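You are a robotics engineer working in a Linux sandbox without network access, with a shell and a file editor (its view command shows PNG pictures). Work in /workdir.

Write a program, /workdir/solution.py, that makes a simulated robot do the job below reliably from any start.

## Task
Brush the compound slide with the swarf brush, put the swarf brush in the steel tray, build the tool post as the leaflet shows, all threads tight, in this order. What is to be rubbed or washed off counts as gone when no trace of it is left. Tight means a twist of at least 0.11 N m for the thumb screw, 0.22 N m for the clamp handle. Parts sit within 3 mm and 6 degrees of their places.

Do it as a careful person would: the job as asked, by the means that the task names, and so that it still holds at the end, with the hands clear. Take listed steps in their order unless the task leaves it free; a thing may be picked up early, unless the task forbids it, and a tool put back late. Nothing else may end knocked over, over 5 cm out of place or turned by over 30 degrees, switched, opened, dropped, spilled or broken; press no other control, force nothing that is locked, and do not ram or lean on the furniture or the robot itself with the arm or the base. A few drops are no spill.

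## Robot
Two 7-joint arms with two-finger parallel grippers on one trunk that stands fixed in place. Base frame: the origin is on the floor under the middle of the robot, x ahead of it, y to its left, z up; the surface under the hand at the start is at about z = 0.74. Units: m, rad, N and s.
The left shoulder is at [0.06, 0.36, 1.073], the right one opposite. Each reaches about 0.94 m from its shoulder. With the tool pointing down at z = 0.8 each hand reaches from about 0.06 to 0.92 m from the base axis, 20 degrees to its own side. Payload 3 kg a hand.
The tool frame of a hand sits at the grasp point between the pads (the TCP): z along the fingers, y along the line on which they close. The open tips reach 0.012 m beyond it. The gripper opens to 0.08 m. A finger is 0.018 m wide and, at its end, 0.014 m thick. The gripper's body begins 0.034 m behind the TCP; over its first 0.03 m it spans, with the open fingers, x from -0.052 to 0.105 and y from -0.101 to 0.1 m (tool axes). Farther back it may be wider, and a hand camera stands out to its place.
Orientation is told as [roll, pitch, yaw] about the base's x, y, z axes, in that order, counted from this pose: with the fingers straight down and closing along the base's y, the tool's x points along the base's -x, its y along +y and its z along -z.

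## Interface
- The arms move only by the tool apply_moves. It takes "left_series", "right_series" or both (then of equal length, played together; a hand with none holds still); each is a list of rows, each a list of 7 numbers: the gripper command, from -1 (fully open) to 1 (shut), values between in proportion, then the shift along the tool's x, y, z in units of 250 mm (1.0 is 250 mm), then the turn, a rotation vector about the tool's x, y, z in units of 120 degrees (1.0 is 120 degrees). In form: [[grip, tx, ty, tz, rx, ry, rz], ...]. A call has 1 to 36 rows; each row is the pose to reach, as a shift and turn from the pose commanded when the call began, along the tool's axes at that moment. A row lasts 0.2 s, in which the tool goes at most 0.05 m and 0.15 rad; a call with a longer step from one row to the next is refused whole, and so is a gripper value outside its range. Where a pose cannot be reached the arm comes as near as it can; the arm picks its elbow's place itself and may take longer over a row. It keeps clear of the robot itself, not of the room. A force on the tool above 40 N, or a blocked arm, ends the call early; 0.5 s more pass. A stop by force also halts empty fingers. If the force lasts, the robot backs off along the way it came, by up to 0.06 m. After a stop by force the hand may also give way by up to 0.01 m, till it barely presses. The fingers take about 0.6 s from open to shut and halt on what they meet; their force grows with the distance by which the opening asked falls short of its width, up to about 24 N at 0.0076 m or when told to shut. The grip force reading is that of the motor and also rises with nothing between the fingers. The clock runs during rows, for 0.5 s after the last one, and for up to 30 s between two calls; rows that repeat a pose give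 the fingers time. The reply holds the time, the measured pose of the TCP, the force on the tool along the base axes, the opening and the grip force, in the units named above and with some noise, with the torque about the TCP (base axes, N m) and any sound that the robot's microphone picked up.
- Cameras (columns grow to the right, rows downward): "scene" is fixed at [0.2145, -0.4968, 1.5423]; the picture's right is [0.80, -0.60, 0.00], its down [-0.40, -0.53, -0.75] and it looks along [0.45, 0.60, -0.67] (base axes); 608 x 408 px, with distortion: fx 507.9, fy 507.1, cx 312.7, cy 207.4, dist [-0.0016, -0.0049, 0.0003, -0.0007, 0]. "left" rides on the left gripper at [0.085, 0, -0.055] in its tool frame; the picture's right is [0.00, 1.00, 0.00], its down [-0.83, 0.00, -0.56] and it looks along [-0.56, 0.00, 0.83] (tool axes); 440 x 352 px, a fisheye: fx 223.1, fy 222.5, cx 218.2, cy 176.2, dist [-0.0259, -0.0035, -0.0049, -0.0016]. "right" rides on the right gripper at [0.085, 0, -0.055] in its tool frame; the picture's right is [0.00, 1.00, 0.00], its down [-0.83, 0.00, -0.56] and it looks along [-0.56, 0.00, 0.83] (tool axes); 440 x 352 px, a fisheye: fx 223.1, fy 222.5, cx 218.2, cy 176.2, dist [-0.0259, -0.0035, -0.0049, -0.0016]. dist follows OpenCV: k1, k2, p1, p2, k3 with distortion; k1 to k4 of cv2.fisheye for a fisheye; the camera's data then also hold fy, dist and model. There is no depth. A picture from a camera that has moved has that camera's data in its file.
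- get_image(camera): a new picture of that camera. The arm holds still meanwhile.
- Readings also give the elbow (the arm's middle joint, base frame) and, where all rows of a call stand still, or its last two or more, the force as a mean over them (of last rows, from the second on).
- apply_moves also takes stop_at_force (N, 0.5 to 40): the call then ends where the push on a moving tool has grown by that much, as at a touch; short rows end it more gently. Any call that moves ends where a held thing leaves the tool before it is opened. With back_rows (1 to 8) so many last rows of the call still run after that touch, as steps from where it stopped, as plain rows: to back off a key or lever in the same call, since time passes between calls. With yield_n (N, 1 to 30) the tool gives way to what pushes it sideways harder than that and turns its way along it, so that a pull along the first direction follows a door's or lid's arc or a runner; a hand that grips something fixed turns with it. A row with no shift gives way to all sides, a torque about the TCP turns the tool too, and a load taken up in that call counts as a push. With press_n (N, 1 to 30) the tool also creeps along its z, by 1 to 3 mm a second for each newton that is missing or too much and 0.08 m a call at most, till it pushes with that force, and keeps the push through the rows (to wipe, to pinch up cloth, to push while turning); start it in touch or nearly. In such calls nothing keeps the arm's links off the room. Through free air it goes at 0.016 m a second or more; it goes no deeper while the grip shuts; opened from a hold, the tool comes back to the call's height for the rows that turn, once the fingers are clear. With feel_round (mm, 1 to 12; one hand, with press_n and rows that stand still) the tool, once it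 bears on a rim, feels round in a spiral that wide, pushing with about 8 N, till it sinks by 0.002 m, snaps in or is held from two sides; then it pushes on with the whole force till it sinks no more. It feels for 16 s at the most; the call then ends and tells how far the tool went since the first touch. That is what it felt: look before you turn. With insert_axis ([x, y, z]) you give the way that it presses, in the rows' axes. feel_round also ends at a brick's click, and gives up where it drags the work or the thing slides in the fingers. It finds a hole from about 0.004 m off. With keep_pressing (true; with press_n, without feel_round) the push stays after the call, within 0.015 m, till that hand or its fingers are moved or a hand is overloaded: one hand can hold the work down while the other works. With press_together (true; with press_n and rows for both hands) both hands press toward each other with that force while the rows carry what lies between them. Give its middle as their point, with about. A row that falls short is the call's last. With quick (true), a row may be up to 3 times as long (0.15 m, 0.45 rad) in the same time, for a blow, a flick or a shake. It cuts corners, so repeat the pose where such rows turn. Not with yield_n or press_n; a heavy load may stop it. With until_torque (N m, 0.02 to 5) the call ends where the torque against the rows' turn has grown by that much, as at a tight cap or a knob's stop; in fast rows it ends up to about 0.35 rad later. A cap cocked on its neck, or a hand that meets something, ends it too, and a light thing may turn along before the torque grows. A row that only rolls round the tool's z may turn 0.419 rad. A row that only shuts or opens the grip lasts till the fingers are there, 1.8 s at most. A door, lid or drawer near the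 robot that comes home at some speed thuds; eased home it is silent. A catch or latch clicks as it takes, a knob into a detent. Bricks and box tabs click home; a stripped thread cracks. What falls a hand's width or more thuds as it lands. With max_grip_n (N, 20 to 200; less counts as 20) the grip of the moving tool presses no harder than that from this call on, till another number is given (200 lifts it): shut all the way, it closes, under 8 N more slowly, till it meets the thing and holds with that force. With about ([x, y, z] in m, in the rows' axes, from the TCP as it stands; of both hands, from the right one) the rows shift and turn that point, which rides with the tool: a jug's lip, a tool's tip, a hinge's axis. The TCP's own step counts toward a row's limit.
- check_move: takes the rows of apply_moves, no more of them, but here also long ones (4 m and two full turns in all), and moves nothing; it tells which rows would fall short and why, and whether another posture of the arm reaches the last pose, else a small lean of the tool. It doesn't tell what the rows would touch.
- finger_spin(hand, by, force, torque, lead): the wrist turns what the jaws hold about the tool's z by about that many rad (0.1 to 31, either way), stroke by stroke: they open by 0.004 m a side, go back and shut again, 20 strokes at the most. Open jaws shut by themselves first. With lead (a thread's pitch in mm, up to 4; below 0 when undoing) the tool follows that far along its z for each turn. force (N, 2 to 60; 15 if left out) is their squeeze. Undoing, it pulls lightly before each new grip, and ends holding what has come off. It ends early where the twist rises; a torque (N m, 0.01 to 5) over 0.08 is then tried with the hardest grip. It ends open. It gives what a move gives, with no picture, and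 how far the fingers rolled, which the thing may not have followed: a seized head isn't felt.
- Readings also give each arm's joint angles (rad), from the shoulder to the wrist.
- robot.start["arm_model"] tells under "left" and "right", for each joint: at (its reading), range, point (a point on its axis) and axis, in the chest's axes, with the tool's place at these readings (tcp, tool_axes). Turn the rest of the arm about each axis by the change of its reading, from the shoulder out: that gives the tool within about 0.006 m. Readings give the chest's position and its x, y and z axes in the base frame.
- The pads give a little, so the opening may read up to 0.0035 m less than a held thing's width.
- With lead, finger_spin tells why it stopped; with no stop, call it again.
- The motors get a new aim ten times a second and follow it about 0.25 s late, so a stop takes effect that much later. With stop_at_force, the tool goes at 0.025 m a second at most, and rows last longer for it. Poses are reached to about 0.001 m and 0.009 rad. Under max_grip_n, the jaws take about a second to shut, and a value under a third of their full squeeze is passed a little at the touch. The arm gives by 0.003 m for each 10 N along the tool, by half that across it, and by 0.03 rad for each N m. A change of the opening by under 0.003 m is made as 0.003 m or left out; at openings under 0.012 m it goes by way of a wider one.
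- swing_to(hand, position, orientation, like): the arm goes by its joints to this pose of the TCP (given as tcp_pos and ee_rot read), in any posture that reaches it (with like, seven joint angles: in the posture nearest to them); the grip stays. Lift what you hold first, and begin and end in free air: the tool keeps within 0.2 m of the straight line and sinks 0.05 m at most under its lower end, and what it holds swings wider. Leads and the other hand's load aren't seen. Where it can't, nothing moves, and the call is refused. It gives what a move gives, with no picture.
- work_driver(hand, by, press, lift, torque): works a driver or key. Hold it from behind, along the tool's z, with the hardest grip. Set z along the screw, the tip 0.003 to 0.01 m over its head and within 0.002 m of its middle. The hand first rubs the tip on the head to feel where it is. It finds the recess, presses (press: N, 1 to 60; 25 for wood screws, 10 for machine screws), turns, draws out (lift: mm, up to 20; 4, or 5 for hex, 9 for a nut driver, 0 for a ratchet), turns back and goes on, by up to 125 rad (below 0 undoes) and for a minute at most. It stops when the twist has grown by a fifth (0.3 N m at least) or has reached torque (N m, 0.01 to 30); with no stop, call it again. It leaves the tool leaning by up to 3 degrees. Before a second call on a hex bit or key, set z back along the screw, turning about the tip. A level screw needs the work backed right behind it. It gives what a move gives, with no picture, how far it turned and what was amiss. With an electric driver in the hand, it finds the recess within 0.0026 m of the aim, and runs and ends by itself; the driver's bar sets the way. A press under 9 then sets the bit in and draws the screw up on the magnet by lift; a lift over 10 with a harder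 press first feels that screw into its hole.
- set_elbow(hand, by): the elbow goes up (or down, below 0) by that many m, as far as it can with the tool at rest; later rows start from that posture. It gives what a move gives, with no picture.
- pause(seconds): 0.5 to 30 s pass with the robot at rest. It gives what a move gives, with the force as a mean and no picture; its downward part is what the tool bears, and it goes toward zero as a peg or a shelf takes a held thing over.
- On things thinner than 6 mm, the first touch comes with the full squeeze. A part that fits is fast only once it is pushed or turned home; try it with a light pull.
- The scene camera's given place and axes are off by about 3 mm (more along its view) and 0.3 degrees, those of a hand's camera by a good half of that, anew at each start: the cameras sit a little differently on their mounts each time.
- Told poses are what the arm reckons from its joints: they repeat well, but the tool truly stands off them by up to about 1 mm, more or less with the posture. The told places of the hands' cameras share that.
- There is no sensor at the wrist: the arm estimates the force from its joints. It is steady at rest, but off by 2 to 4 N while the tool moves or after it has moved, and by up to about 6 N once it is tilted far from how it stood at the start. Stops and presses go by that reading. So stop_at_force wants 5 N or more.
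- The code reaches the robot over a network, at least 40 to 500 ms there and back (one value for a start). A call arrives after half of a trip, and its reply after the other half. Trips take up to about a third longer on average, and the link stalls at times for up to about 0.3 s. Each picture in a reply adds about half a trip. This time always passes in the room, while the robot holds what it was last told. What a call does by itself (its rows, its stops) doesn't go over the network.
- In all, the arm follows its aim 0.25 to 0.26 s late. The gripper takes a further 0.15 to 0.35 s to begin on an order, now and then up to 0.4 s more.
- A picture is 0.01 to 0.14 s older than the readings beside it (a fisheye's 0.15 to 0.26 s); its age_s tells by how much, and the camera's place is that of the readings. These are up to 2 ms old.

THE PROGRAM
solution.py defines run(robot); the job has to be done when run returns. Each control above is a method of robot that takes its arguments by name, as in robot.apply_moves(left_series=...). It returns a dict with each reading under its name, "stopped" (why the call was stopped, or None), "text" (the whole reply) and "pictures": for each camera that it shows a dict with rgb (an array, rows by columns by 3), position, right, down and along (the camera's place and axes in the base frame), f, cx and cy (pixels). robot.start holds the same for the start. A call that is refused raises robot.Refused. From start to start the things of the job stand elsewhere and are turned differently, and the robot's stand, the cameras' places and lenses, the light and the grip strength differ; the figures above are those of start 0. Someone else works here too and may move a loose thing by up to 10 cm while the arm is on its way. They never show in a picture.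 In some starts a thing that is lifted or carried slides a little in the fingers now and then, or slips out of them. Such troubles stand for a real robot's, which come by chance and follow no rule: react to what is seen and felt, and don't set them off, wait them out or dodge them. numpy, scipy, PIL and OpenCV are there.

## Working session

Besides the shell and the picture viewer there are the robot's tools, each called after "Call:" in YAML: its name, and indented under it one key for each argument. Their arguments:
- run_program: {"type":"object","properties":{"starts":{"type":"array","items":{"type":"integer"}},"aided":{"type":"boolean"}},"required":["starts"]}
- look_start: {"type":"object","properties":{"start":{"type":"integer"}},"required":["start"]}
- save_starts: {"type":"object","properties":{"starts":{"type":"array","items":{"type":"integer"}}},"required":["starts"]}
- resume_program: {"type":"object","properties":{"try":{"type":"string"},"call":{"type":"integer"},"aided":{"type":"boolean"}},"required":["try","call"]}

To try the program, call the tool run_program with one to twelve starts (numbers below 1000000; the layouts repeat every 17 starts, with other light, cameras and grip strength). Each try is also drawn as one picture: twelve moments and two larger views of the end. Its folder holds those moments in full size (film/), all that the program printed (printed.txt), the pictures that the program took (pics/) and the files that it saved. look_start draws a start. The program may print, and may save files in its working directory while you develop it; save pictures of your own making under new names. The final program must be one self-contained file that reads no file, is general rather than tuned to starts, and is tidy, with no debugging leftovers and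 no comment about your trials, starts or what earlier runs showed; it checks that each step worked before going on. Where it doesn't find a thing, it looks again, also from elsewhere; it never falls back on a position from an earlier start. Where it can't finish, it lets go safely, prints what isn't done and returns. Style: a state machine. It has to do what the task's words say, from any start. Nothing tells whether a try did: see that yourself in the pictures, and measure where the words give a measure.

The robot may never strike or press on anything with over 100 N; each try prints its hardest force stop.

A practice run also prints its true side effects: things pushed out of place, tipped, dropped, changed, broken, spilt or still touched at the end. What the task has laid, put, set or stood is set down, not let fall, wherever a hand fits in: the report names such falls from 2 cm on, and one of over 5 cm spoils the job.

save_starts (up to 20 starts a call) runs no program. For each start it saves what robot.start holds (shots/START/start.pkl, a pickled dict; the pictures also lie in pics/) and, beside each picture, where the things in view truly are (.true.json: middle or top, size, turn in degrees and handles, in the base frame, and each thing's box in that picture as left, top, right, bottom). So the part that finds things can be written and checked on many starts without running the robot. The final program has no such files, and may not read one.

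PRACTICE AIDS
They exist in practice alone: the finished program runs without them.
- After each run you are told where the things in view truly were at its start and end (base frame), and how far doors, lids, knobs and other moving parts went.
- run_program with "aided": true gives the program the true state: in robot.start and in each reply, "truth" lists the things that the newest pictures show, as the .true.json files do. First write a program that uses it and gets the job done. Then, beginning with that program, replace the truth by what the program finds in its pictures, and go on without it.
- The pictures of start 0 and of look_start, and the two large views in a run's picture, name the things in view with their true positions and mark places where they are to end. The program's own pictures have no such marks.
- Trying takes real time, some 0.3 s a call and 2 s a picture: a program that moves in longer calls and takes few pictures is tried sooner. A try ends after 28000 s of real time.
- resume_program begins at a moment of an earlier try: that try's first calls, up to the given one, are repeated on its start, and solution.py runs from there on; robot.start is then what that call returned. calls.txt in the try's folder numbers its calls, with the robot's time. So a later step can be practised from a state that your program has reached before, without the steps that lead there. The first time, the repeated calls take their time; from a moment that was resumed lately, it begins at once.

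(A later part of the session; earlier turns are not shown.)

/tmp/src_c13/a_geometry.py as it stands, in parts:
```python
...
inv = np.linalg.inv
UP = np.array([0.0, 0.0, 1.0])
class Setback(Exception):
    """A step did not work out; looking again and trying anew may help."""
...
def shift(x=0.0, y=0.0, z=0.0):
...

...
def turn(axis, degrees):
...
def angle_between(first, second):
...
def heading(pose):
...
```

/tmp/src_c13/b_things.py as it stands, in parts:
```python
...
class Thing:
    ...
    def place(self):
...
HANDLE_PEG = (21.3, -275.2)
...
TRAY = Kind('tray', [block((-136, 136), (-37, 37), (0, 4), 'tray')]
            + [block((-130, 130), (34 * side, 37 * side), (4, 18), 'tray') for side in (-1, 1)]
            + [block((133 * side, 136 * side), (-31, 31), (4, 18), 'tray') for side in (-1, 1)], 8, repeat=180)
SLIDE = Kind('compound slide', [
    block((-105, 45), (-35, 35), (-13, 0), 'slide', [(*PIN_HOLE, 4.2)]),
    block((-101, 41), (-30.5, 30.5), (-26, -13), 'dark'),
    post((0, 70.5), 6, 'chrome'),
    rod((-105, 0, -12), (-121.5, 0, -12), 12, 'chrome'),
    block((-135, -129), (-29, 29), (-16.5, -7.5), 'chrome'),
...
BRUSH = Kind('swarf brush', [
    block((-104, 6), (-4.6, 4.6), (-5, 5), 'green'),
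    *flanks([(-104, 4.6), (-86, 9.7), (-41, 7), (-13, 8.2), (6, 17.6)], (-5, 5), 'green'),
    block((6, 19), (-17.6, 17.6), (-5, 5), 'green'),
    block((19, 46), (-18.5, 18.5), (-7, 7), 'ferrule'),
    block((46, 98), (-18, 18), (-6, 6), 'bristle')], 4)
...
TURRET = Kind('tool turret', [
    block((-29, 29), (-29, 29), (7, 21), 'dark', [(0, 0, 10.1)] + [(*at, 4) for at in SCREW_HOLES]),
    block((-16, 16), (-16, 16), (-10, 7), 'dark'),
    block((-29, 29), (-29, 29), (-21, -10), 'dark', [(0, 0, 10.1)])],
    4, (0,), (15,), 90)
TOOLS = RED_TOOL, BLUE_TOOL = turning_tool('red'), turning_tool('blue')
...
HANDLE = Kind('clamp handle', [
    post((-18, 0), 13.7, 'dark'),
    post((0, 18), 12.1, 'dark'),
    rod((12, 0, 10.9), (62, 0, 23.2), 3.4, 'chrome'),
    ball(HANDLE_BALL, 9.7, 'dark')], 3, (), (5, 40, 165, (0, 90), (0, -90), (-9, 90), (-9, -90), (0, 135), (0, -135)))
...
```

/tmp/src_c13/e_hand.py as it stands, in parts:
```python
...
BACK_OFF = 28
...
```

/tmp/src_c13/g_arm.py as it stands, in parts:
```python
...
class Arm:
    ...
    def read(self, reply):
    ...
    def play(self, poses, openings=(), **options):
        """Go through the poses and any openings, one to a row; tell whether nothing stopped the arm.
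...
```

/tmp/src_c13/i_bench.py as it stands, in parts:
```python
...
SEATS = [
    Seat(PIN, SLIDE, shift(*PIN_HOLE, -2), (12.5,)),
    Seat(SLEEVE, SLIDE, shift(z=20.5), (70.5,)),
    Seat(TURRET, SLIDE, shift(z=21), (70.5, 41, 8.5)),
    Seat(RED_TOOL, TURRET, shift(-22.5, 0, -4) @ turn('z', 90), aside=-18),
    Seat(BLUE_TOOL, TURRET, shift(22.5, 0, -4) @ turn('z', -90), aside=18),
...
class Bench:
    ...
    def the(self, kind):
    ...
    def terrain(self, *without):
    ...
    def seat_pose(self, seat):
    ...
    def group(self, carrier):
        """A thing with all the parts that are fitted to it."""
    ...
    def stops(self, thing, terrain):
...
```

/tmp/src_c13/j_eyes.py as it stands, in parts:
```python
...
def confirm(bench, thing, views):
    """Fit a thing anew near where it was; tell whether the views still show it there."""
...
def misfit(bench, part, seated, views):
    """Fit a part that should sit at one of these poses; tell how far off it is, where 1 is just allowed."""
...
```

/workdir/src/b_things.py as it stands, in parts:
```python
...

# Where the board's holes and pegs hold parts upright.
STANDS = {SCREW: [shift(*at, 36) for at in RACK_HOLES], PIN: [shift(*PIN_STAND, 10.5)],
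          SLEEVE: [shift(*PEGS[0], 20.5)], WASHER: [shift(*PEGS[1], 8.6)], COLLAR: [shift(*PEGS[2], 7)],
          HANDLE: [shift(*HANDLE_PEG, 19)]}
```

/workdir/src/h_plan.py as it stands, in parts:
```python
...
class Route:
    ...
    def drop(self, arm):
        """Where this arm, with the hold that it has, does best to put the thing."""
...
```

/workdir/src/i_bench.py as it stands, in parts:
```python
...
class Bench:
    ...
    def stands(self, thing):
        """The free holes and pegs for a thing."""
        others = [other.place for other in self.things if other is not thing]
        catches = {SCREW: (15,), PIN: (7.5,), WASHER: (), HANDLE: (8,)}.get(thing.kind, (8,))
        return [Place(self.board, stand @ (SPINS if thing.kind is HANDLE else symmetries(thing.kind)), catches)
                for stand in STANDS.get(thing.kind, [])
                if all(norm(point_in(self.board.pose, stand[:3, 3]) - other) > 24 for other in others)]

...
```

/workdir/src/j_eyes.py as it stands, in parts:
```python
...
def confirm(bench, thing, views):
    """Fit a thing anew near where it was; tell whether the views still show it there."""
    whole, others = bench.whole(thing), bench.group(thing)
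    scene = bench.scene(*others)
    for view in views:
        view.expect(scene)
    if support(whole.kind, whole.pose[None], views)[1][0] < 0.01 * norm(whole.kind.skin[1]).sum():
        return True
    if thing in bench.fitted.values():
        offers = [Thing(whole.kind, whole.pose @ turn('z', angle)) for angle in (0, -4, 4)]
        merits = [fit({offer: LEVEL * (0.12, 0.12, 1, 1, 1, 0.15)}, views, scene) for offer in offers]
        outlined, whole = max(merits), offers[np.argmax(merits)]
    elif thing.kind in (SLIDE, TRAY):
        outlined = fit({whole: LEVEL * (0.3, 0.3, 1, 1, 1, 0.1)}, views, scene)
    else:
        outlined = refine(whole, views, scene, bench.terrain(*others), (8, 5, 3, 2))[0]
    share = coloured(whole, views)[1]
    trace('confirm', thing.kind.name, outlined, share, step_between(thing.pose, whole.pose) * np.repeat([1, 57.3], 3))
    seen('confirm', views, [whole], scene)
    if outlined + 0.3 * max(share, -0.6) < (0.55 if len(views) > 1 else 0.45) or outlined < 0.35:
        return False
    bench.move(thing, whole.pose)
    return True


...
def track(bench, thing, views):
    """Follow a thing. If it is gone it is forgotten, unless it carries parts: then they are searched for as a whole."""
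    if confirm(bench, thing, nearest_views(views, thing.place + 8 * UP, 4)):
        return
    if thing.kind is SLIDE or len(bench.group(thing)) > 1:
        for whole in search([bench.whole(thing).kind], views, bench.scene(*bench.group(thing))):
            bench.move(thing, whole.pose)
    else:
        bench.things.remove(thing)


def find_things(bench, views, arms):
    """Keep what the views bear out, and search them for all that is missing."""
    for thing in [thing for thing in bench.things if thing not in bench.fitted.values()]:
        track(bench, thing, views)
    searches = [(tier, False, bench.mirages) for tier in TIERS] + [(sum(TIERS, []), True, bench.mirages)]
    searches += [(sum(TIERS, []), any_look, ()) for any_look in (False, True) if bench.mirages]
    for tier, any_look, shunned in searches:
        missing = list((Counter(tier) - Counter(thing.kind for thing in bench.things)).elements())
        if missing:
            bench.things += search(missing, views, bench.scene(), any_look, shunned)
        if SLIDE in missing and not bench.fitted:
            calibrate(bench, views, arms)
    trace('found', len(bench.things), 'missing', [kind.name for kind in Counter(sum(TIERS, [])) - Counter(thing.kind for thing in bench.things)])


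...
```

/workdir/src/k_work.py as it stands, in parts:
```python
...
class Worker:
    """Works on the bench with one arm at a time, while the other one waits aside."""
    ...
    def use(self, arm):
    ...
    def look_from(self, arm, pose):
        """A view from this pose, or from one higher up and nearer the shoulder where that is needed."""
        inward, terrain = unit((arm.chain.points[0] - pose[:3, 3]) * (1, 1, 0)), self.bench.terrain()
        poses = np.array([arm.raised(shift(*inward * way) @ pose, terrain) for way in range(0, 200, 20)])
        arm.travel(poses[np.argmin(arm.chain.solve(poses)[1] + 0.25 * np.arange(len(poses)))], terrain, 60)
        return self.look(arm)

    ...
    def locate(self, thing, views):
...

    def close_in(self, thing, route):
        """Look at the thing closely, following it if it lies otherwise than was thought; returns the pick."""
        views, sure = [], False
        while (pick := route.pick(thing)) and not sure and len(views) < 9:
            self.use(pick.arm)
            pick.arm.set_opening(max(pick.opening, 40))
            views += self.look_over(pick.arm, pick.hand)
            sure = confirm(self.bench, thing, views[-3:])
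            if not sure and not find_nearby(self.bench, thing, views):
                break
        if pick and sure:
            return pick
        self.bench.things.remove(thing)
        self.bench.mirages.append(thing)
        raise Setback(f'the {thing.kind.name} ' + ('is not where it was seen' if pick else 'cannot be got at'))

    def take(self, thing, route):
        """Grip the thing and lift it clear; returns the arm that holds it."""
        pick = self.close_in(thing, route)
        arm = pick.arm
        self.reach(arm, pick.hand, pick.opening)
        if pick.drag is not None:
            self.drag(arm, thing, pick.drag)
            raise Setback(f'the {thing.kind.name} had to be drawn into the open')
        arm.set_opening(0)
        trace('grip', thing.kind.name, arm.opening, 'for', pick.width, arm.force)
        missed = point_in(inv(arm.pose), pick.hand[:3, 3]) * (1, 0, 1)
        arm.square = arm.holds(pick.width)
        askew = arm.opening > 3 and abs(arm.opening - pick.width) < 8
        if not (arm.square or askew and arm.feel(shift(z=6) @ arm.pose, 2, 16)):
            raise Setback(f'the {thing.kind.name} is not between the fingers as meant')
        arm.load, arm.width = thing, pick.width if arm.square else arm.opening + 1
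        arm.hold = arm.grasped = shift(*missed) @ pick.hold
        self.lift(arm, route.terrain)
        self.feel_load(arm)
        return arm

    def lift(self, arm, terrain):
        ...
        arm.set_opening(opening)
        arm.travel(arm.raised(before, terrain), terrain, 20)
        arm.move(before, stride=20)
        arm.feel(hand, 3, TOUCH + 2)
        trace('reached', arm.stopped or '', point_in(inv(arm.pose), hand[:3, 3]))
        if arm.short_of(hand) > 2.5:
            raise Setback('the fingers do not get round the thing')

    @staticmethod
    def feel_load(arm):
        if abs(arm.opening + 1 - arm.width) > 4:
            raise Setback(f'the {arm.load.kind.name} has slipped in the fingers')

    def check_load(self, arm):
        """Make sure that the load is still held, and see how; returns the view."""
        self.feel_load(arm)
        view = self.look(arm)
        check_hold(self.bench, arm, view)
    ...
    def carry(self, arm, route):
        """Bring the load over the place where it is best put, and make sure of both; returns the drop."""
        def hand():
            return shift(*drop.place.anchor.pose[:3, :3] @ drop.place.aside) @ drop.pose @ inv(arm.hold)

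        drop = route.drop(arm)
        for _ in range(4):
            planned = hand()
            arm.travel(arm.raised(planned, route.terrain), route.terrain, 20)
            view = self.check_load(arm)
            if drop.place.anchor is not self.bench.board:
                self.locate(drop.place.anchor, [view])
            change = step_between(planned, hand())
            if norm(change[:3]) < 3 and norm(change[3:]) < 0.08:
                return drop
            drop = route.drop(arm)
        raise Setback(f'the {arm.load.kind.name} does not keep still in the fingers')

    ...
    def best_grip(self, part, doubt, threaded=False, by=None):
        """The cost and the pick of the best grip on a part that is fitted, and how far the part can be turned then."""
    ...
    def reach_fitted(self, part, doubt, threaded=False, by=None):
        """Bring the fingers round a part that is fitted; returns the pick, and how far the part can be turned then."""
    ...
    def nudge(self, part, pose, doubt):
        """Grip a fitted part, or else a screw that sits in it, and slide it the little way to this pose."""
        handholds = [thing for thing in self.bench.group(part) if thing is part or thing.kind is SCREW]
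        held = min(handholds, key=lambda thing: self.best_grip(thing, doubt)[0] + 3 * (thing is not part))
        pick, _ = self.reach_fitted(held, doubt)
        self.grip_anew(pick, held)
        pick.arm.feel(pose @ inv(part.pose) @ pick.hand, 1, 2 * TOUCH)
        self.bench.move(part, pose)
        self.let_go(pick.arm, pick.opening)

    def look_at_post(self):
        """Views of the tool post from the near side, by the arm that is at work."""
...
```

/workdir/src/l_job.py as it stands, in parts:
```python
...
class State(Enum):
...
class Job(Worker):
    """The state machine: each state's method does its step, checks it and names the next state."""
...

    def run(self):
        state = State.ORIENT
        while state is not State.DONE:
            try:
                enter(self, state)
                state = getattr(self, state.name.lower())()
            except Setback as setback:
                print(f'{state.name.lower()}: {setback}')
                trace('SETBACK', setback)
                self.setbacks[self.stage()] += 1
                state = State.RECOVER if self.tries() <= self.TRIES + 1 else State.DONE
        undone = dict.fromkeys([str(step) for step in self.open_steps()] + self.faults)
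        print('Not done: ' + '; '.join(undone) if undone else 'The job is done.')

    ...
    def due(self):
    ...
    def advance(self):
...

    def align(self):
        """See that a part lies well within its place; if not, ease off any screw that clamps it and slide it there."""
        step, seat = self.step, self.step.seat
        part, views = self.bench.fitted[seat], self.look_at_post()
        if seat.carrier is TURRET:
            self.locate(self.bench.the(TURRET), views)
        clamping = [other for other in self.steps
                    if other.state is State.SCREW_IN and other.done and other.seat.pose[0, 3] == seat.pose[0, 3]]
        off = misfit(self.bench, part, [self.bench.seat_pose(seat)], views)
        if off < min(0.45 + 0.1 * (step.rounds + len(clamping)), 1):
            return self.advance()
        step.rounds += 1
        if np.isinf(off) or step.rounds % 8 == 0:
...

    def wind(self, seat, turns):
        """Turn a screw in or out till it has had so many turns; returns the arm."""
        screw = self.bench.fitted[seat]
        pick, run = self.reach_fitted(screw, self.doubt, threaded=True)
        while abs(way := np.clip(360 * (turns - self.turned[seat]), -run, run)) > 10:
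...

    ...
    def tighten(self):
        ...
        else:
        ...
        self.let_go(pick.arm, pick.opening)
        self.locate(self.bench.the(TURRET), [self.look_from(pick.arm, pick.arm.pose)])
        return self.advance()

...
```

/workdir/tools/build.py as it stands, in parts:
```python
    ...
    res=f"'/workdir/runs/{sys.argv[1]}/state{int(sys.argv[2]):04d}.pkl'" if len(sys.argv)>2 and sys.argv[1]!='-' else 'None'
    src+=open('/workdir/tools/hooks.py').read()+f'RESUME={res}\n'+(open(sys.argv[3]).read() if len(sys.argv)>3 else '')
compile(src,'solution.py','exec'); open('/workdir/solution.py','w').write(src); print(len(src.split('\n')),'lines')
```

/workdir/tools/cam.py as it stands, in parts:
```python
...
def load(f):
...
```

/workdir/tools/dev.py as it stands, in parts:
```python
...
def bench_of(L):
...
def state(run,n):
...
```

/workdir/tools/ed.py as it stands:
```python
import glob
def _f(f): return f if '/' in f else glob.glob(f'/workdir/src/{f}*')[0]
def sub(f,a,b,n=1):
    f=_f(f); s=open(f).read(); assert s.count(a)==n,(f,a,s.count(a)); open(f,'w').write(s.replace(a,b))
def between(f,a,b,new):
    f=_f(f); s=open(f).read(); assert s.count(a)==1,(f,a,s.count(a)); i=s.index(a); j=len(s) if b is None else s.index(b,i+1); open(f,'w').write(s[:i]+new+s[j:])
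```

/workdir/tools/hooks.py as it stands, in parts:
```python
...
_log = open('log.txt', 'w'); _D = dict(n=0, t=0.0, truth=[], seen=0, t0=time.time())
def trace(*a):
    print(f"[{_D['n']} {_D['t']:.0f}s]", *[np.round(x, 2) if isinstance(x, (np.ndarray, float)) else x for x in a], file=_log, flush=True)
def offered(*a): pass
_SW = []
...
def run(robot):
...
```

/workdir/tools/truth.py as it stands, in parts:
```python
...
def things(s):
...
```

```bash
cd /workdir; export OMP_NUM_THREADS=1 OPENBLAS_NUM_THREADS=1
cat > /tmp/e4.py <<'EOF'
exec(open('/workdir/tools/ed.py').read())
sub('j','''    """Fit a thing anew near where it was; tell whether the views still show it there."""
    whole, others = bench.whole(thing), bench.group(thing)
''','''    """Fit a thing anew near where it was; tell whether the views still show it there.

    The slide is fitted without the parts on it, since these have some play.
    """
    whole, others = (Thing(SLIDE, thing.pose), [thing]) if thing.kind is SLIDE else (bench.whole(thing), bench.group(thing))
''')
sub('j','''    """Follow a thing. If it is gone it is forgotten, unless it carries parts: then they are searched for as a whole."""''',
'''    """Follow a thing. If it is gone it is forgotten, unless it belongs to the post: that is searched for as a whole."""''')
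sub('j',"    if thing.kind is SLIDE or len(bench.group(thing)) > 1:","    if thing.kind is SLIDE or thing in bench.fitted.values():")
sub('j',"    for thing in [thing for thing in bench.things if thing not in bench.fitted.values()]:\n        track","    for thing in [thing for thing in bench.things if thing.kind is TURRET or thing not in bench.fitted.values()]:\n        track")
sub('k',"(1, 1, 0)), self.bench.terrain()\n        poses","(1, 1, 0)), self.bench.terrain(arm.load)\n        poses")
sub('k',"""                self.locate(drop.place.anchor, [view])
""","""                self.locate_below(arm, drop.place.anchor, view)
""")
sub('k',"""    def close_in(self""",'''    def locate_below(self, arm, thing, view):
        """Locate a thing in this view, or else from higher up."""
        above = shift(z=70) @ arm.pose
        for way in (0, 70, -70):
            if confirm(self.bench, thing, [view]):
                return
            view = self.look_from(arm, above @ shift(y=way))
        self.locate(thing, [view])

    def close_in(self''')
sub('k',"""        try:
            self.feel_load(arm)
""","""        try:
            if not stops:
                raise Setback(f'no place is found to put the {thing.kind.name}')
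            self.feel_load(arm)
""")
sub('k',"""    @staticmethod
    def grip_anew(""",'''    def reach_screw(self, screw, doubt):
        """Bring the fingers round a screw to turn it, after a look at the turret, which swivels when screws are turned."""
        pick = self.best_grip(screw, doubt, threaded=True)[1]
        self.use(pick.arm)
        self.locate_below(pick.arm, self.bench.the(TURRET), self.look_from(pick.arm, pick.hand @ shift(z=-BACK_OFF)))
        return self.reach_fitted(screw, doubt, threaded=True)

    @staticmethod
    def grip_anew(''')
sub('l',"pick, run = self.reach_fitted(screw, self.doubt, threaded=True)","pick, run = self.reach_screw(screw, self.doubt)",2)
sub('l',"        self.locate(self.bench.the(TURRET), [self.look_from(pick.arm, pick.arm.pose)])\n","")
between('l',"    def align(self):","    def wind(self",'''    def measure(self, seat):
        """How far a fitted part is off its seat, where 1 is just allowed."""
        views = self.look_at_post()
        self.locate(self.bench.the(seat.carrier), views)
        return misfit(self.bench, self.bench.fitted[seat], [self.bench.seat_pose(seat)], views)

    def align(self):
        """See that a part lies well within its place; if not, ease off any screw that clamps it and slide it there."""
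        step, seat = self.step, self.step.seat
        part, off = self.bench.fitted[seat], self.measure(seat)
        clamping = [other for other in self.steps
                    if other.state is State.SCREW_IN and other.done and other.seat.pose[0, 3] == seat.pose[0, 3]]
        if off < min(0.45 + 0.1 * (step.rounds + len(clamping)), 1):
            return self.advance()
        step.rounds += 1
        if np.isinf(off) or step.rounds % 8 == 0:
            self.unproven = (seat, part) if part.kind in TOOLS and not clamping else None
            raise Setback(f'the {part.kind.name} does not stay in its place')
        for other in clamping:
            other.done = False
            self.wind(other.seat, other.seat.turns - 0.35)
        if clamping:
            self.measure(seat)
        self.nudge(part, self.bench.seat_pose(seat), self.doubt)
        return self.due()

''')
sub('k','''        """Grip a fitted part, or else a screw that sits in it, and slide it the little way to this pose."""
''','''        """Grip a fitted part and slide it the little way to this pose, or else just swivel it by one of its screws."""
''')
sub('k','''        pick, _ = self.reach_fitted(held, doubt)
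''','''        if held is not part:
            pose = shift(*part.place - pose[:3, 3]) @ pose
        pick, _ = self.reach_fitted(held, doubt)
''')
sub('b',"""# Where the board's holes and pegs hold parts upright.""","""# Where the board's holes, pegs and bars hold things.""")
sub('b',"""          HANDLE: [shift(*HANDLE_PEG, 19)]}""","""          HANDLE: [shift(*HANDLE_PEG, 19)], BRUSH: [shift(-85, 155, 13) @ turn('z', -90)]}""")
sub('i',"WASHER: (), HANDLE: (8,)}.get","WASHER: (), BRUSH: ()}.get")
sub('i','"""The free holes and pegs for a thing."""','"""The free holes, pegs and bars for a thing."""')
EOF
python3 /tmp/e4.py; grep -n "STANDS" src/*; grep -n "class Setback" -A3 src/*; sed -n 250,300p src/f_find.py
```

```text
src/b_things.py:136:STANDS = {SCREW: [shift(*at, 36) for at in RACK_HOLES], PIN: [shift(*PIN_STAND, 10.5)],
src/f_find.py:199:    for stand in STANDS.get(thing.kind, []) if thing.kind.repeat == 0 and angle_between(axis, UP) < 12 else []:
src/f_find.py:265:        leads += [(None, board.pose @ stand) for stand in STANDS.get(kind, [])]
src/i_bench.py:114:                for stand in STANDS.get(thing.kind, [])
src/a_geometry.py:22:class Setback(Exception):
src/a_geometry.py-23-    """A step did not work out; looking again and trying anew may help."""
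src/a_geometry.py-24-
src/a_geometry.py-25-
def search(wanted, views, scene, any_look=False, shunned=()):
    """Find things of the wanted kinds, as many of each as it is listed, among what the scene doesn't explain.

    Nothing is taken for a thing where another one of its kind is already, or is among the shunned ones.
    """
    for view in views:
        view.expect(scene)
    board = scene[0]
    terrain = Terrain(board.place, [thing for thing in scene if not overhangs(thing, board.place[2])])
    bare = Terrain(board.place, [Thing(Kind('board', BOARD.shapes[:1] + TABLE.shapes), board.pose)])
    spots, offers = Spots(views, terrain, board), []
    for kind in dict.fromkeys(wanted):
        ground, reaches = bare if kind.radius > 130 else terrain, (14, 9, 5, 3, 2) if kind.radius > 100 else (5, 3, 2)
        leads = [(shape, spot) for shape in kind.shapes if shape is kind.shapes[0] or shape.form == 'ball'
                 for spot in spots.best(shape, 'odd' if any_look else shape.look)]
        leads += [(None, board.pose @ stand) for stand in STANDS.get(kind, [])]
        for shape, lead in leads:
            best_views = nearest_views(views, lead + 10 * UP if shape else lead[:3, 3], 5)
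            poses = guesses(kind, shape, lead, best_views[:3], ground) if shape else on_stand(kind, lead, best_views)
            gained = support(kind, poses, best_views)[0]
            for pose in poses[gained > max(0.5 * gained.max(), 0)]:
                thing = Thing(kind, pose)
                outlined, gained, share = refine(thing, best_views, scene, terrain, reaches)
                offered(thing, outlined, gained, share)
                twins = [other for other in (*scene, *shunned) if other.kind is kind]
                if convincing(outlined, share) and not any(overlap(thing, twin) for twin in twins):
                    offers.append((gained / share * (share + 0.2) * (outlined - 0.3) ** 2, thing))
    found, missing = [], list(wanted)
    for _, thing in sorted(offers, key=lambda offer: -offer[0]):
        if thing.kind in missing and not any(overlap(thing, other) or overlap(other, thing) for other in found):
            found.append(thing)
            missing.remove(thing.kind)
    return found


def best_rectangle(views, shade, face, poses):
    """The pose at which a block's upper face has most of a shade within its rim, as against just outside it."""
    points, _, first, second = face.creases(45).transpose(1, 0, 2)
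    upper = np.maximum(first @ face.pose[:3, 2], second @ face.pose[:3, 2]) > 0.9
    points, outward = points[upper], (first + second - face.pose[:3, 2])[upper]
    contrast = 0
    for view in views:
        image = cv2.GaussianBlur(view.rgb @ np.float32(shade), (0, 0), 2.5)
        inner, outer = (sample(image, view.project(apply(poses, points + side * outward))) for side in (-14, 14))
        contrast = contrast + np.clip(inner - outer, -20, 60).mean(1)
    return poses[np.argmax(contrast)], contrast.max() / len(views)


def spread_over(xs, ys, height, headings):
    places = np.array([shift(x, y, height) for x in xs for y in ys])
    return (places[:, None] @ np.array([turn('z', angle) for angle in headings])).reshape(-1, 4, 4)
```

```bash
cd /workdir; export OMP_NUM_THREADS=1 OPENBLAS_NUM_THREADS=1
cat > /tmp/e5.py <<'EOF'
exec(open('/workdir/tools/ed.py').read())
sub('l','''    def run(self):
''','''    def run(self):
        """Go from state to state. A reckoning that comes to no result counts as a setback like any other."""
''')
sub('l',"except Setback as setback:","except (Setback, ArithmeticError, LookupError, ValueError) as setback:")
sub('/workdir/tools/hooks.py',"""def trace(*a):
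""","""def trace(*a):
    if isinstance(a[0], str) and a[0] == 'SETBACK' and not isinstance(a[1], Setback): a += ('BUG', traceback.format_exc())
""")
EOF
python3 /tmp/e5.py
cat > /tmp/t.py <<'EOF'
exec(open('/workdir/tools/dev.py').read())
TRACE=False
nod=lambda *s: np.zeros(s)
for L in (0,3,6,12):
    b,arms=bench_of(L); br=b.the(BRUSH); p=inv(b.board.pose)@br.pose; print(L,p[:3,3],heading(p),angle_between(p[:3,2],UP), {t.kind.name.split()[-1]:len(b.stops(t,b.terrain(t))) for t in b.things[2:]})
EOF
python3 /tmp/t.py
cp tools/x_align.py tools/x_inject.py; cat >> tools/x_inject.py <<'EOF'
# one made-up setback in most steps
_I = dict(job=None, step=None, mode=None, left=0, done=set(), on=False)
_enter = enter
def enter(job, state):
    _enter(job, state); _I['on'] = False; _I['mode'] = None
    step = job.step
    if step is None or step.state is not state or step in _I['done'] or state in (State.ALIGN, State.INSPECT): return
    if step.seat in SEATS[7:9] or step.seat is SEATS[4]: return
    offset = min(_STARTS, key=lambda s: abs(_STARTS[s] - job.robot.start['left_tcp_pos'][0]))
    modes = ('anchor', 'sits', 'reach', 'late') if state is State.FIT else ('anchor', 'late', 'anchor', 'reach') if step.seat is None else ('anchor', 'sits', 'reach', 'grip')
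    _I['mode'] = modes[(job.steps.index(step) + offset) % 4]; _I['done'].add(step)
    _I['left'] = 3 if _I['mode'] == 'grip' or state is State.RUN_DOWN or state is State.BRUSH and _I['mode'] == 'anchor' else 1
def _due(mode):
    if _I['mode'] == mode and not _I['on']:
        _I['left'] -= 1; _I['on'] = _I['left'] == 0
        if _I['on']: trace('INJECT', mode)
    return _I['mode'] == mode and _I['on']
_confirm, _sits, _reach, _lower, _grip = confirm, Job.sits, Worker.reach, Worker.lower, Worker.grip_anew
def confirm(bench, thing, views):
    return _confirm(bench, thing, views) and not ((thing.kind in (SLIDE, TRAY) or thing in bench.fitted.values()) and _due('anchor'))
Job.sits = lambda self, views: _sits(self, views) and not _due('sits')
def _reach2(self, *a):
    _reach(self, *a)
    if _due('reach'): raise Setback('injected reach')
def _lower2(self, arm, drop, insist):
    if drop.run and _due('late'): raise Setback('injected late')
    r = _lower(self, arm, drop, insist)
    if _due('late'): raise Setback('injected late')
    return r
def _grip2(*a, **k):
    _grip(*a, **k)
    if _due('grip'): raise Setback('injected grip')
Worker.reach, Worker.lower, Worker.grip_anew = _reach2, _lower2, staticmethod(_grip2)
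EOF
```

```text
0 [-85.13 156.34  13.31] -89.96310491243375 1.4742593726705082 {'tool': 1, 'brush': 3, 'turret': 2, 'handle': 5, 'sleeve': 5, 'collar': 5, 'washer': 3, 'screw': 6, 'pin': 5}
3 [-84.92 155.74  13.47] -90.25325271613629 2.2861033917962077 {'tool': 2, 'brush': 3, 'turret': 2, 'handle': 5, 'sleeve': 5, 'collar': 5, 'washer': 3, 'screw': 6, 'pin': 5}
6 [-85.11 156.16  13.35] -90.34244641283445 1.648530939999187 {'brush': 2, 'tool': 2, 'turret': 2, 'handle': 5, 'sleeve': 5, 'screw': 6, 'washer': 3, 'collar': 5, 'pin': 5}
12 [-85.26 156.43  13.78] -90.40196881644196 1.6017533348721746 {'tool': 2, 'brush': 1, 'turret': 2, 'handle': 5, 'sleeve': 5, 'collar': 5, 'screw': 6, 'washer': 3, 'pin': 5}
```

Call:
save_starts:
  starts: [59,60,63,74]

```text
shots/59: start.pkl, pics/000_scene.true.json, pics/000_right.true.json, pics/000_left.true.json
shots/60: start.pkl, pics/000_scene.true.json, pics/000_right.true.json, pics/000_left.true.json
shots/63: start.pkl, pics/000_scene.true.json, pics/000_right.true.json, pics/000_left.true.json
shots/74: start.pkl, pics/000_scene.true.json, pics/000_right.true.json, pics/000_left.true.json
```

```bash
cd /workdir; sed -i 's/BRUSH: \[shift(-85, 155, 13)/BRUSH: [shift(-85, 156, 13.5)/' src/b_things.py
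python3 - <<'EOF' >> tools/x_inject.py
import pickle
print('_STARTS =',{i:float(pickle.load(open(f'/workdir/shots/{s}/start.pkl','rb'))['left_tcp_pos'][0]) for i,s in enumerate((59,60,63,74))})
EOF
tail -1 tools/x_inject.py; python3 tools/build.py - 0 tools/x_inject.py
```

```text
_STARTS = {0: 0.4919, 1: 0.5951, 2: 0.5657, 3: 0.5044}
2745 lines
```

Call:
run_program:
  starts: [59,60,63,74]
  aided: true

```text
start 59: the program ran to its end; ended at 4207 s after 1905 calls; force stops 0; side effects: none; picture: runs/044_start59/film.png
truly, at the start (base frame, m): swarf brush middle [0.66, 0.3, 0.768], turned -90.0 degrees; compound slide middle [0.77, 0.074, 0.803], turned -90.0 degrees; post tray top [0.745, 0.437, 0.759], turned -90.0 degrees; index pin middle [0.748, -0.122, 0.765], turned -149.0 degrees; centre sleeve middle [0.58, -0.197, 0.75], turned -90.0 degrees; tool turret middle [0.813, 0.269, 0.776], turned 171.0 degrees; blue turning tool middle [0.783, 0.347, 0.768], turned -90.0 degrees; red turning tool middle [0.782, -0.085, 0.768], turned 90.0 degrees; thrust washer middle [0.66, -0.143, 0.764], turned -90.0 degrees; spacing collar middle [0.624, 0.025, 0.762], turned -83.0 degrees; thumb screw middle [0.868, -0.081, 0.762], turned 24.0 degrees; thumb screw middle [0.597, 0.363, 0.756], turned 163.0 degrees; thumb screw middle [0.577, 0.253, 0.747], turned 57.0 degrees; thumb screw middle [0.829, 0.007, 0.762], turned 42.0 degrees; clamp handle middle [0.8, -0.16, 0.781], turned 0.0 degrees
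truly, at the end (base frame, m): swarf brush middle [0.717, 0.436, 0.766], turned 1.0 degrees; compound slide middle [0.77, 0.074, 0.803], turned -90.0 degrees; post tray top [0.745, 0.436, 0.759], turned -90.0 degrees; tool turret middle [0.771, 0.135, 0.802], turned 174.0 degrees; blue turning tool middle [0.777, 0.158, 0.798], turned -97.0 degrees; red turning tool middle [0.766, 0.112, 0.798], turned 84.0 degrees; spacing collar middle [0.771, 0.134, 0.834], turned 178.0 degrees; thumb screw middle [0.791, 0.11, 0.825], turned -122.0 degrees; thumb screw middle [0.746, 0.115, 0.825], turned 141.0 degrees; thumb screw middle [0.751, 0.16, 0.825], turned -133.0 degrees; clamp handle middle [0.801, 0.146, 0.868], turned 21.0 degrees; steel tray middle [0.745, 0.436, 0.764], turned -90.0 degrees
truly, parts that move: green brush bristles turns from 0 (shut) to 50 (open) degrees: 0.6 at the start, -18.7 to 0.6 on the way, 0.5 at the end
brush: the compound slide is no longer where it was
stow: injected late
fit: injected reach
fit: injected late
fit: the compound slide is no longer where it was
fit: the red tool does not sit in its place
fit: the tool turret is no longer where it was
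screw_in: the thumb screw does not sit in its place
fit: the tool turret is no longer where it was
screw_in: the thumb screw does not sit in its place
tighten: injected reach
fit: the thrust washer does not sit in its place
fit: injected reach
fit: the right arm was held up: stopped in row 6 (right hand): the held thing left the tool; the commanded pose is now the measured one
run_down: the compound slide is no longer where it was
clamp: injected reach
The job is done.

start 60: the program ran to its end; ended at 5255 s after 2036 calls; force stops 0; side effects: none; picture: runs/044_start60/film.png
truly, at the start (base frame, m): swarf brush middle [0.66, 0.2, 0.768], turned -90.0 degrees; compound slide middle [0.77, -0.026, 0.803], turned -90.0 degrees; post tray top [0.745, 0.337, 0.759], turned -90.0 degrees; index pin middle [0.843, -0.322, 0.765], turned 153.0 degrees; centre sleeve middle [0.875, -0.291, 0.776], turned 111.0 degrees; tool turret middle [0.775, 0.16, 0.776], turned -90.0 degrees; blue turning tool middle [0.783, 0.247, 0.768], turned -90.0 degrees; red turning tool middle [0.782, -0.185, 0.768], turned 90.0 degrees; thrust washer middle [0.66, -0.243, 0.764], turned -90.0 degrees; spacing collar middle [0.759, -0.357, 0.753], turned -125.0 degrees; thumb screw middle [0.573, 0.012, 0.747], turned 169.0 degrees; thumb screw middle [0.625, -0.155, 0.762], turned -156.0 degrees; thumb screw middle [0.679, -0.177, 0.762], turned -165.0 degrees; thumb screw middle [0.839, 0.143, 0.762], turned -56.0 degrees; clamp handle middle [0.8, -0.26, 0.781], turned 0.0 degrees
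truly, at the end (base frame, m): swarf brush middle [0.716, 0.337, 0.766], turned 0.0 degrees; compound slide middle [0.77, -0.026, 0.803], turned -90.0 degrees; post tray top [0.745, 0.337, 0.759], turned -90.0 degrees; centre sleeve middle [0.77, 0.035, 0.802], turned -179.0 degrees; tool turret middle [0.771, 0.036, 0.802], turned -97.0 degrees; blue turning tool middle [0.777, 0.057, 0.798], turned -98.0 degrees; red turning tool middle [0.766, 0.013, 0.798], turned 82.0 degrees; thrust washer middle [0.66, -0.243, 0.764], turned -148.0 degrees; spacing collar middle [0.759, -0.359, 0.752], turned -118.0 degrees; thumb screw middle [0.751, 0.061, 0.825], turned 1.0 degrees; thumb screw middle [0.796, 0.055, 0.825], turned -173.0 degrees; thumb screw middle [0.746, 0.016, 0.825], turned -108.0 degrees; thumb screw middle [0.791, 0.011, 0.825], turned 144.0 degrees; clamp handle middle [0.801, -0.26, 0.778], turned 0.0 degrees; steel tray middle [0.745, 0.337, 0.764], turned -90.0 degrees
truly, parts that move: green brush bristles turns from 0 (shut) to 50 (open) degrees: 0.6 at the start, -18.3 to 0.6 on the way, 0.5 at the end
stow: the tray is no longer where it was
fit: injected late
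fit: the compound slide is no longer where it was
fit: the tool turret does not sit in its place
fit: injected reach
fit: the thumb screw does not sit in its place
screw_in: injected reach
fit: the thumb screw does not sit in its place
screw_in: injected reach
tighten: injected reach
tighten: injected grip
fit: injected reach
fit: no hold is found to bring the thrust washer to its place
fit: no hold is found to bring the thrust washer to its place
fit: no hold is found to bring the thrust washer to its place
fit: no hold is found to bring the thrust washer to its place
fit: no hold is found to bring the thrust washer to its place
fit: no hold is found to bring the thrust washer to its place
fit: no hold is found to bring the thrust washer to its place
Not done: fit the thrust washer; fit the spacing collar; fit the clamp handle; screw down the clamp handle; align the tool turret; pull tight the clamp handle; inspect the tool post

start 63: the program ran to its end; ended at 4692 s after 2139 calls; force stops 0; side effects: none; picture: runs/044_start63/film.png
truly, at the start (base frame, m): swarf brush middle [0.66, 0.201, 0.768], turned -90.0 degrees; compound slide middle [0.77, -0.026, 0.803], turned -90.0 degrees; post tray top [0.745, 0.337, 0.759], turned -90.0 degrees; index pin middle [0.684, -0.193, 0.765], turned 108.0 degrees; centre sleeve middle [0.622, 0.07, 0.776], turned 160.0 degrees; tool turret middle [0.84, 0.181, 0.776], turned -54.0 degrees; blue turning tool middle [0.783, 0.247, 0.768], turned -90.0 degrees; red turning tool middle [0.782, -0.185, 0.768], turned 90.0 degrees; thrust washer middle [0.66, -0.243, 0.764], turned -90.0 degrees; spacing collar middle [0.592, -0.168, 0.747], turned 166.0 degrees; thumb screw middle [0.615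, 0.031, 0.762], turned -139.0 degrees; thumb screw middle [0.596, 0.179, 0.756], turned 159.0 degrees; thumb screw middle [0.614, -0.132, 0.761], turned -166.0 degrees; thumb screw middle [0.708, -0.24, 0.762], turned 27.0 degrees; clamp handle middle [0.8, -0.26, 0.781], turned 0.0 degrees; green brush bristles middle [0.66, 0.099, 0.769], turned to 0.6 degrees (shut 0.0, open 50.0)
truly, at the end (base frame, m): swarf brush middle [0.715, 0.336, 0.766], turned 0.0 degrees; compound slide middle [0.77, -0.025, 0.803], turned -90.0 degrees; post tray top [0.745, 0.337, 0.759], turned -90.0 degrees; centre sleeve middle [0.77, 0.036, 0.802], turned -179.0 degrees; tool turret middle [0.771, 0.036, 0.802], turned -97.0 degrees; blue turning tool middle [0.776, 0.059, 0.798], turned -97.0 degrees; red turning tool middle [0.766, 0.015, 0.798], turned 82.0 degrees; thrust washer middle [0.661, -0.243, 0.764], turned -160.0 degrees; spacing collar middle [0.592, -0.168, 0.747], turned 166.0 degrees; thumb screw middle [0.79, 0.011, 0.825], turned -145.0 degrees; thumb screw middle [0.796, 0.056, 0.825], turned -138.0 degrees; thumb screw middle [0.746, 0.017, 0.825], turned 143.0 degrees; thumb screw middle [0.751, 0.061, 0.825], turned 148.0 degrees; clamp handle middle [0.802, -0.26, 0.778], turned 0.0 degrees; steel tray middle [0.745, 0.337, 0.764], turned -90.0 degrees
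truly, parts that move: green brush bristles turns from 0 (shut) to 50 (open) degrees: 0.6 at the start, -16.7 to 0.6 on the way, 0.5 at the end
brush: the compound slide is no longer where it was
fit: the compound slide is no longer where it was
fit: the centre sleeve does not sit in its place
fit: injected reach
fit: injected late
fit: injected reach
screw_in: injected grip
fit: injected reach
screw_in: injected grip
tighten: injected grip
tighten: the tool turret is no longer where it was
fit: injected late
fit: no hold is found to bring the thrust washer to its place
fit: no hold is found to bring the thrust washer to its place
fit: no hold is found to bring the thrust washer to its place
fit: no hold is found to bring the thrust washer to its place
fit: no hold is found to bring the thrust washer to its place
fit: no hold is found to bring the thrust washer to its place
fit: no hold is found to bring the thrust washer to its place
Not done: fit the thrust washer; fit the spacing collar; fit the clamp handle; screw down the clamp handle; align the tool turret; pull tight the clamp handle; inspect the tool post

start 74: the program ran to its end; ended at 5846 s after 2637 calls; force stops 0; side effects: none; picture: runs/044_start74/film.png
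truly, at the start (base frame, m): swarf brush middle [0.66, 0.301, 0.768], turned -90.0 degrees; compound slide middle [0.785, 0.098, 0.803], turned -145.0 degrees; post tray top [0.745, 0.437, 0.759], turned -90.0 degrees; index pin middle [0.881, -0.05, 0.765], turned -95.0 degrees; centre sleeve middle [0.634, -0.258, 0.761], turned 60.0 degrees; tool turret middle [0.849, 0.268, 0.776], turned 169.0 degrees; blue turning tool middle [0.783, 0.347, 0.768], turned -90.0 degrees; red turning tool middle [0.782, -0.085, 0.768], turned 90.0 degrees; thrust washer middle [0.66, -0.143, 0.764], turned -90.0 degrees; spacing collar middle [0.587, 0.055, 0.752], turned 90.0 degrees; thumb screw middle [0.558, 0.098, 0.747], turned 10.0 degrees; thumb screw middle [0.699, -0.075, 0.762], turned 40.0 degrees; thumb screw middle [0.695, -0.191, 0.762], turned -157.0 degrees; thumb screw middle [0.594, 0.272, 0.755], turned 179.0 degrees; clamp handle middle [0.8, -0.16, 0.781], turned 0.0 degrees
truly, at the end (base frame, m): swarf brush middle [0.716, 0.436, 0.766], turned 0.0 degrees; compound slide middle [0.807, 0.086, 0.803], turned 174.0 degrees; post tray top [0.745, 0.437, 0.759], turned -90.0 degrees; tool turret middle [0.868, 0.079, 0.802], turned 79.0 degrees; blue turning tool middle [0.89, 0.072, 0.798], turned 169.0 degrees; red turning tool middle [0.845, 0.086, 0.798], turned -11.0 degrees; thumb screw middle [0.885, 0.053, 0.825], turned -13.0 degrees; thumb screw middle [0.841, 0.061, 0.825], turned 135.0 degrees; thumb screw middle [0.85, 0.106, 0.825], turned 114.0 degrees; clamp handle middle [0.9, 0.08, 0.868], turned 1.0 degrees; steel tray middle [0.745, 0.437, 0.764], turned -90.0 degrees
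truly, parts that move: green brush bristles turns from 0 (shut) to 50 (open) degrees: 0.6 at the start, -16.8 to 0.6 on the way, 0.5 at the end
brush: injected reach
brush: the left arm was held up: stopped in row 5 (left hand): the held thing left the tool; the commanded pose is now the measured one
stow: the tray is no longer where it was
fit: the index pin does not sit in its place
fit: injected reach
fit: the left arm was held up: stopped in row 5 (left hand): the held thing left the tool; the commanded pose is now the measured one
fit: the tool turret is no longer where it was
fit: the left arm was held up: stopped in row 9 (left hand): the held thing left the tool; the commanded pose is now the measured one
fit: injected late
screw_in: the tool turret is no longer where it was
fit: injected late
screw_in: the tool turret is no longer where it was
fit: the left arm was held up: stopped in row 6 (left hand): the held thing left the tool; the commanded pose is now the measured one
tighten: the tool turret is no longer where it was
fit: no hold is found to bring the thrust washer to its place
fit: the right arm was held up: stopped in row 9 (right hand): the held thing left the tool; the commanded pose is now the measured one
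fit: no hold is found to bring the thrust washer to its place
fit: no hold is found to bring the spacing collar to its place
fit: injected reach
run_down: injected grip
clamp: the clamp handle does not sit in its place
clamp: the compound slide is no longer where it was
clamp: no way is found to grip the clamp handle
clamp: no way is found to grip the clamp handle
clamp: no way is found to grip the clamp handle
clamp: no way is found to grip the clamp handle
clamp: no way is found to grip the clamp handle
clamp: no way is found to grip the clamp handle
Not done: pull tight the clamp handle; inspect the tool post
```

```bash
cd /workdir; n=$(grep -n "==== FIT thrust washer" runs/044_start63/log.txt | head -1 | cut -d: -f1); tail -n +$n runs/044_start63/log.txt | grep -v "confirm \(sw\|tr\|th\|sp\|cl\)\|truth \(swarf\|tray\|spac\|clamp\|thumb\)" | head -50 | cut -c1-190; echo; grep "truth compound slide" runs/044_start74/log.txt | awk '{print $1, $(NF-2)}' | sed 's/ .*\// /' | awk '$2!=l{print; l=$2}' | tr '\n' ' '; echo; grep -h BUG runs/044*/log.txt | head
```

```text
[1327 3110s] ==== FIT thrust washer real 4549s
[1327 3110s] pick thrust washer right cost 51.98 at pick 0.0 flaw 1.97 arrival inf tilt 0.0 grasp [-0.   0.   7.5] [ 0.  0. -1.] 26.0 39.1
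[1336 3131s]      truth thrust washer err [-0.4  1.6 -0.6] tilt 0/0 yaw -0/-90.0 z 0.764 
[1336 3131s] pick thrust washer right cost 51.99 at pick 0.0 flaw 1.97 arrival inf tilt 0.0 grasp [-0.   0.   7.5] [ 0.  0. -1.] 26.0 39.1
[1340 3140s] reached  [0.36 0.29 0.34]
[1341 3142s] grip thrust washer 24.4 for 26.0 [-0.6 -0.3  1.6]
[1342 3144s] drop stop 50.01 [ 660.08 -241.32  763.44] tilt 0.03 run 0 lift 0
[1344 3146s] hold thrust washer points 51 kept 0.5 slid 0.5 [-0.23  0.14 -0.79]  opening 24.4
[1344 3146s]      truth thrust washer err [ 0.2  1.3 -0.1] tilt 0/0 yaw 0/-105.0 z 0.781 
[1346 3152s] sank stopped in row 17  [ 0.16 -0.03  0.21] [ 0.7 -1.2  0.4] 24.4
[1346 3152s] INJECT late
[1346 3152s] SETBACK injected late
[1346 3152s] ==== RECOVER thrust washer real 4605s
[1348 3155s] drop stop 50.01 [ 660.08 -241.32  763.44] tilt 0.02 run 0 lift 0
[1350 3158s] hold thrust washer points 51 kept 0.48 slid 0.49 [-0.24 -0.13 -0.7 ]  opening 24.4
[1350 3158s]      truth thrust washer err [0.2 1.9 0.1] tilt 0/0 yaw 0/-105.0 z 0.781 
[1352 3164s] sank stopped in row 16  [-0.07 -0.29  0.22] [-1.   1.9  1.9] 24.4
[1354 3167s] ==== SURVEY thrust washer real 4639s
[1365 3187s] elbow [-0.19  0.73  0.69  1.54 -0.71  0.85 -2.4 ] [ 0.35  0.6   0.    1.58 -0.14  0.72 -2.7 ]
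[1366 3188s] swung [ 0.34  0.6   0.02  1.58 -0.15  0.73 -2.69] 0.47
[1386 3227s] confirm compound slide 0.69 0.52 [ 0.31  2.36 -0.    0.    0.   -0.11]
[1386 3227s]      truth compound slide err [-0.1  1.9  0.2] tilt 0/0 yaw 90/-90.0 z 0.803 
[1386 3227s] confirm tool turret 0.68 0.07 [-0.22 -2.46 -0.    0.01 -0.   -0.15]
[1386 3227s]      truth tool turret err [-0.4 -0.9 -0.2] tilt 0/0 yaw 83/-97.0 z 0.802 
[1386 3227s]      truth thrust washer err [ 0.7  1.  -0.6] tilt 0/0 yaw 0/-105.0 z 0.764 
[1386 3227s] found 15 missing []
[1386 3227s] ==== FIT thrust washer real 4693s
[1386 3227s] pick thrust washer right cost 52.06 at pick 0.0 flaw 2.05 arrival inf tilt 0.0 grasp [3.  0.  7.5] [ 0.  0. -1.] 26.0 39.1
[1395 3252s]      truth thrust washer err [ 0.1  1.  -0.6] tilt 0/0 yaw 0/-105.0 z 0.764 
[1395 3252s] pick thrust washer right cost 52.05 at pick 0.0 flaw 2.05 arrival inf tilt 0.0 grasp [3.  0.  7.5] [ 0.  0. -1.] 26.0 39.1
[1399 3261s] reached  [ 0.65 -0.02  0.53]
[1400 3262s] grip thrust washer 24.4 for 26.0 [-1.1  0.8  0.7]
[1401 3264s] drop stop 50.0 [ 660.08 -241.32  763.44] tilt 0.03 run 0 lift 0
[1403 3266s] hold thrust washer points 51 kept 0.63 slid 0.64 [-0.24  0.22 -1.23]  opening 24.4
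[1403 3266s]      truth thrust washer err [-0.8  1.9 -0.7] tilt 0/0 yaw 30/-105.0 z 0.782 
[1405 3273s] sank stopped in row 18  [ 0.26  0.15 -0.02] [0.8 1.6 1.8] 24.4
[1407 3276s] pick thrust washer right cost 52.25 at pick 0.01 flaw 2.24 arrival inf tilt 4.98 grasp [0.78 0.   8.97] [-0.09  0.   -1.  ] 26.0 39.1
[1414 3288s]      truth thrust washer err [-0.3  1.6 -0.6] tilt 0/0 yaw 30/-105.0 z 0.764 
[1414 3288s] pick thrust washer right cost 52.25 at pick 0.01 flaw 2.24 arrival inf tilt 5.0 grasp [0.78 0.   8.97] [-0.09  0.   -1.  ] 26.0 39.1
[1418 3296s] reached  [ 0.46 -0.02  0.12]
[1419 3298s] grip thrust washer 24.0 for 26.0 [ 0.6 -0.2  1.4]
[1420 3300s] drop stop 50.01 [ 660.08 -241.32  763.44] tilt 4.98 run 0 lift 0
[1422 3302s] hold thrust washer points 51 kept 0.58 slid 0.6 [-0.4   0.06 -1.17]  opening 24.0
[1422 3302s]      truth thrust washer err [-0.6  1.3 -0.9] tilt 0/0 yaw 30/-105.0 z 0.782 
[1424 3308s] sank stopped in row 16  [-0.04 -0.04  0.2 ] [-1.7 -0.3  0.2] 24.0
[1426 3311s] pick thrust washer right cost 52.25 at pick 0.02 flaw 2.23 arrival inf tilt 4.98 grasp [0.65 0.   7.47] [-0.09  0.   -1.  ] 26.0 39.1
[1433 3323s]      truth thrust washer err [ 0.2  1.2 -0.6] tilt 0/0 yaw 30/-105.0 z 0.764 
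[1433 3323s] pick thrust washer right cost 52.24 at pick 0.02 flaw 2.23 arrival inf tilt 5.0 grasp [0.65 0.   7.47] [-0.09  0.   -1.  ] 26.0 39.1
[1437 3331s] reached  [ 0.21 -0.32  0.29]
[1438 3333s] grip thrust washer 24.0 for 26.0 [-1.3  1.9  0.2]

[106 -145.0 [1641 -146.0 [2212 -147.0 [2374 -160.0 [2401 174.0 
```

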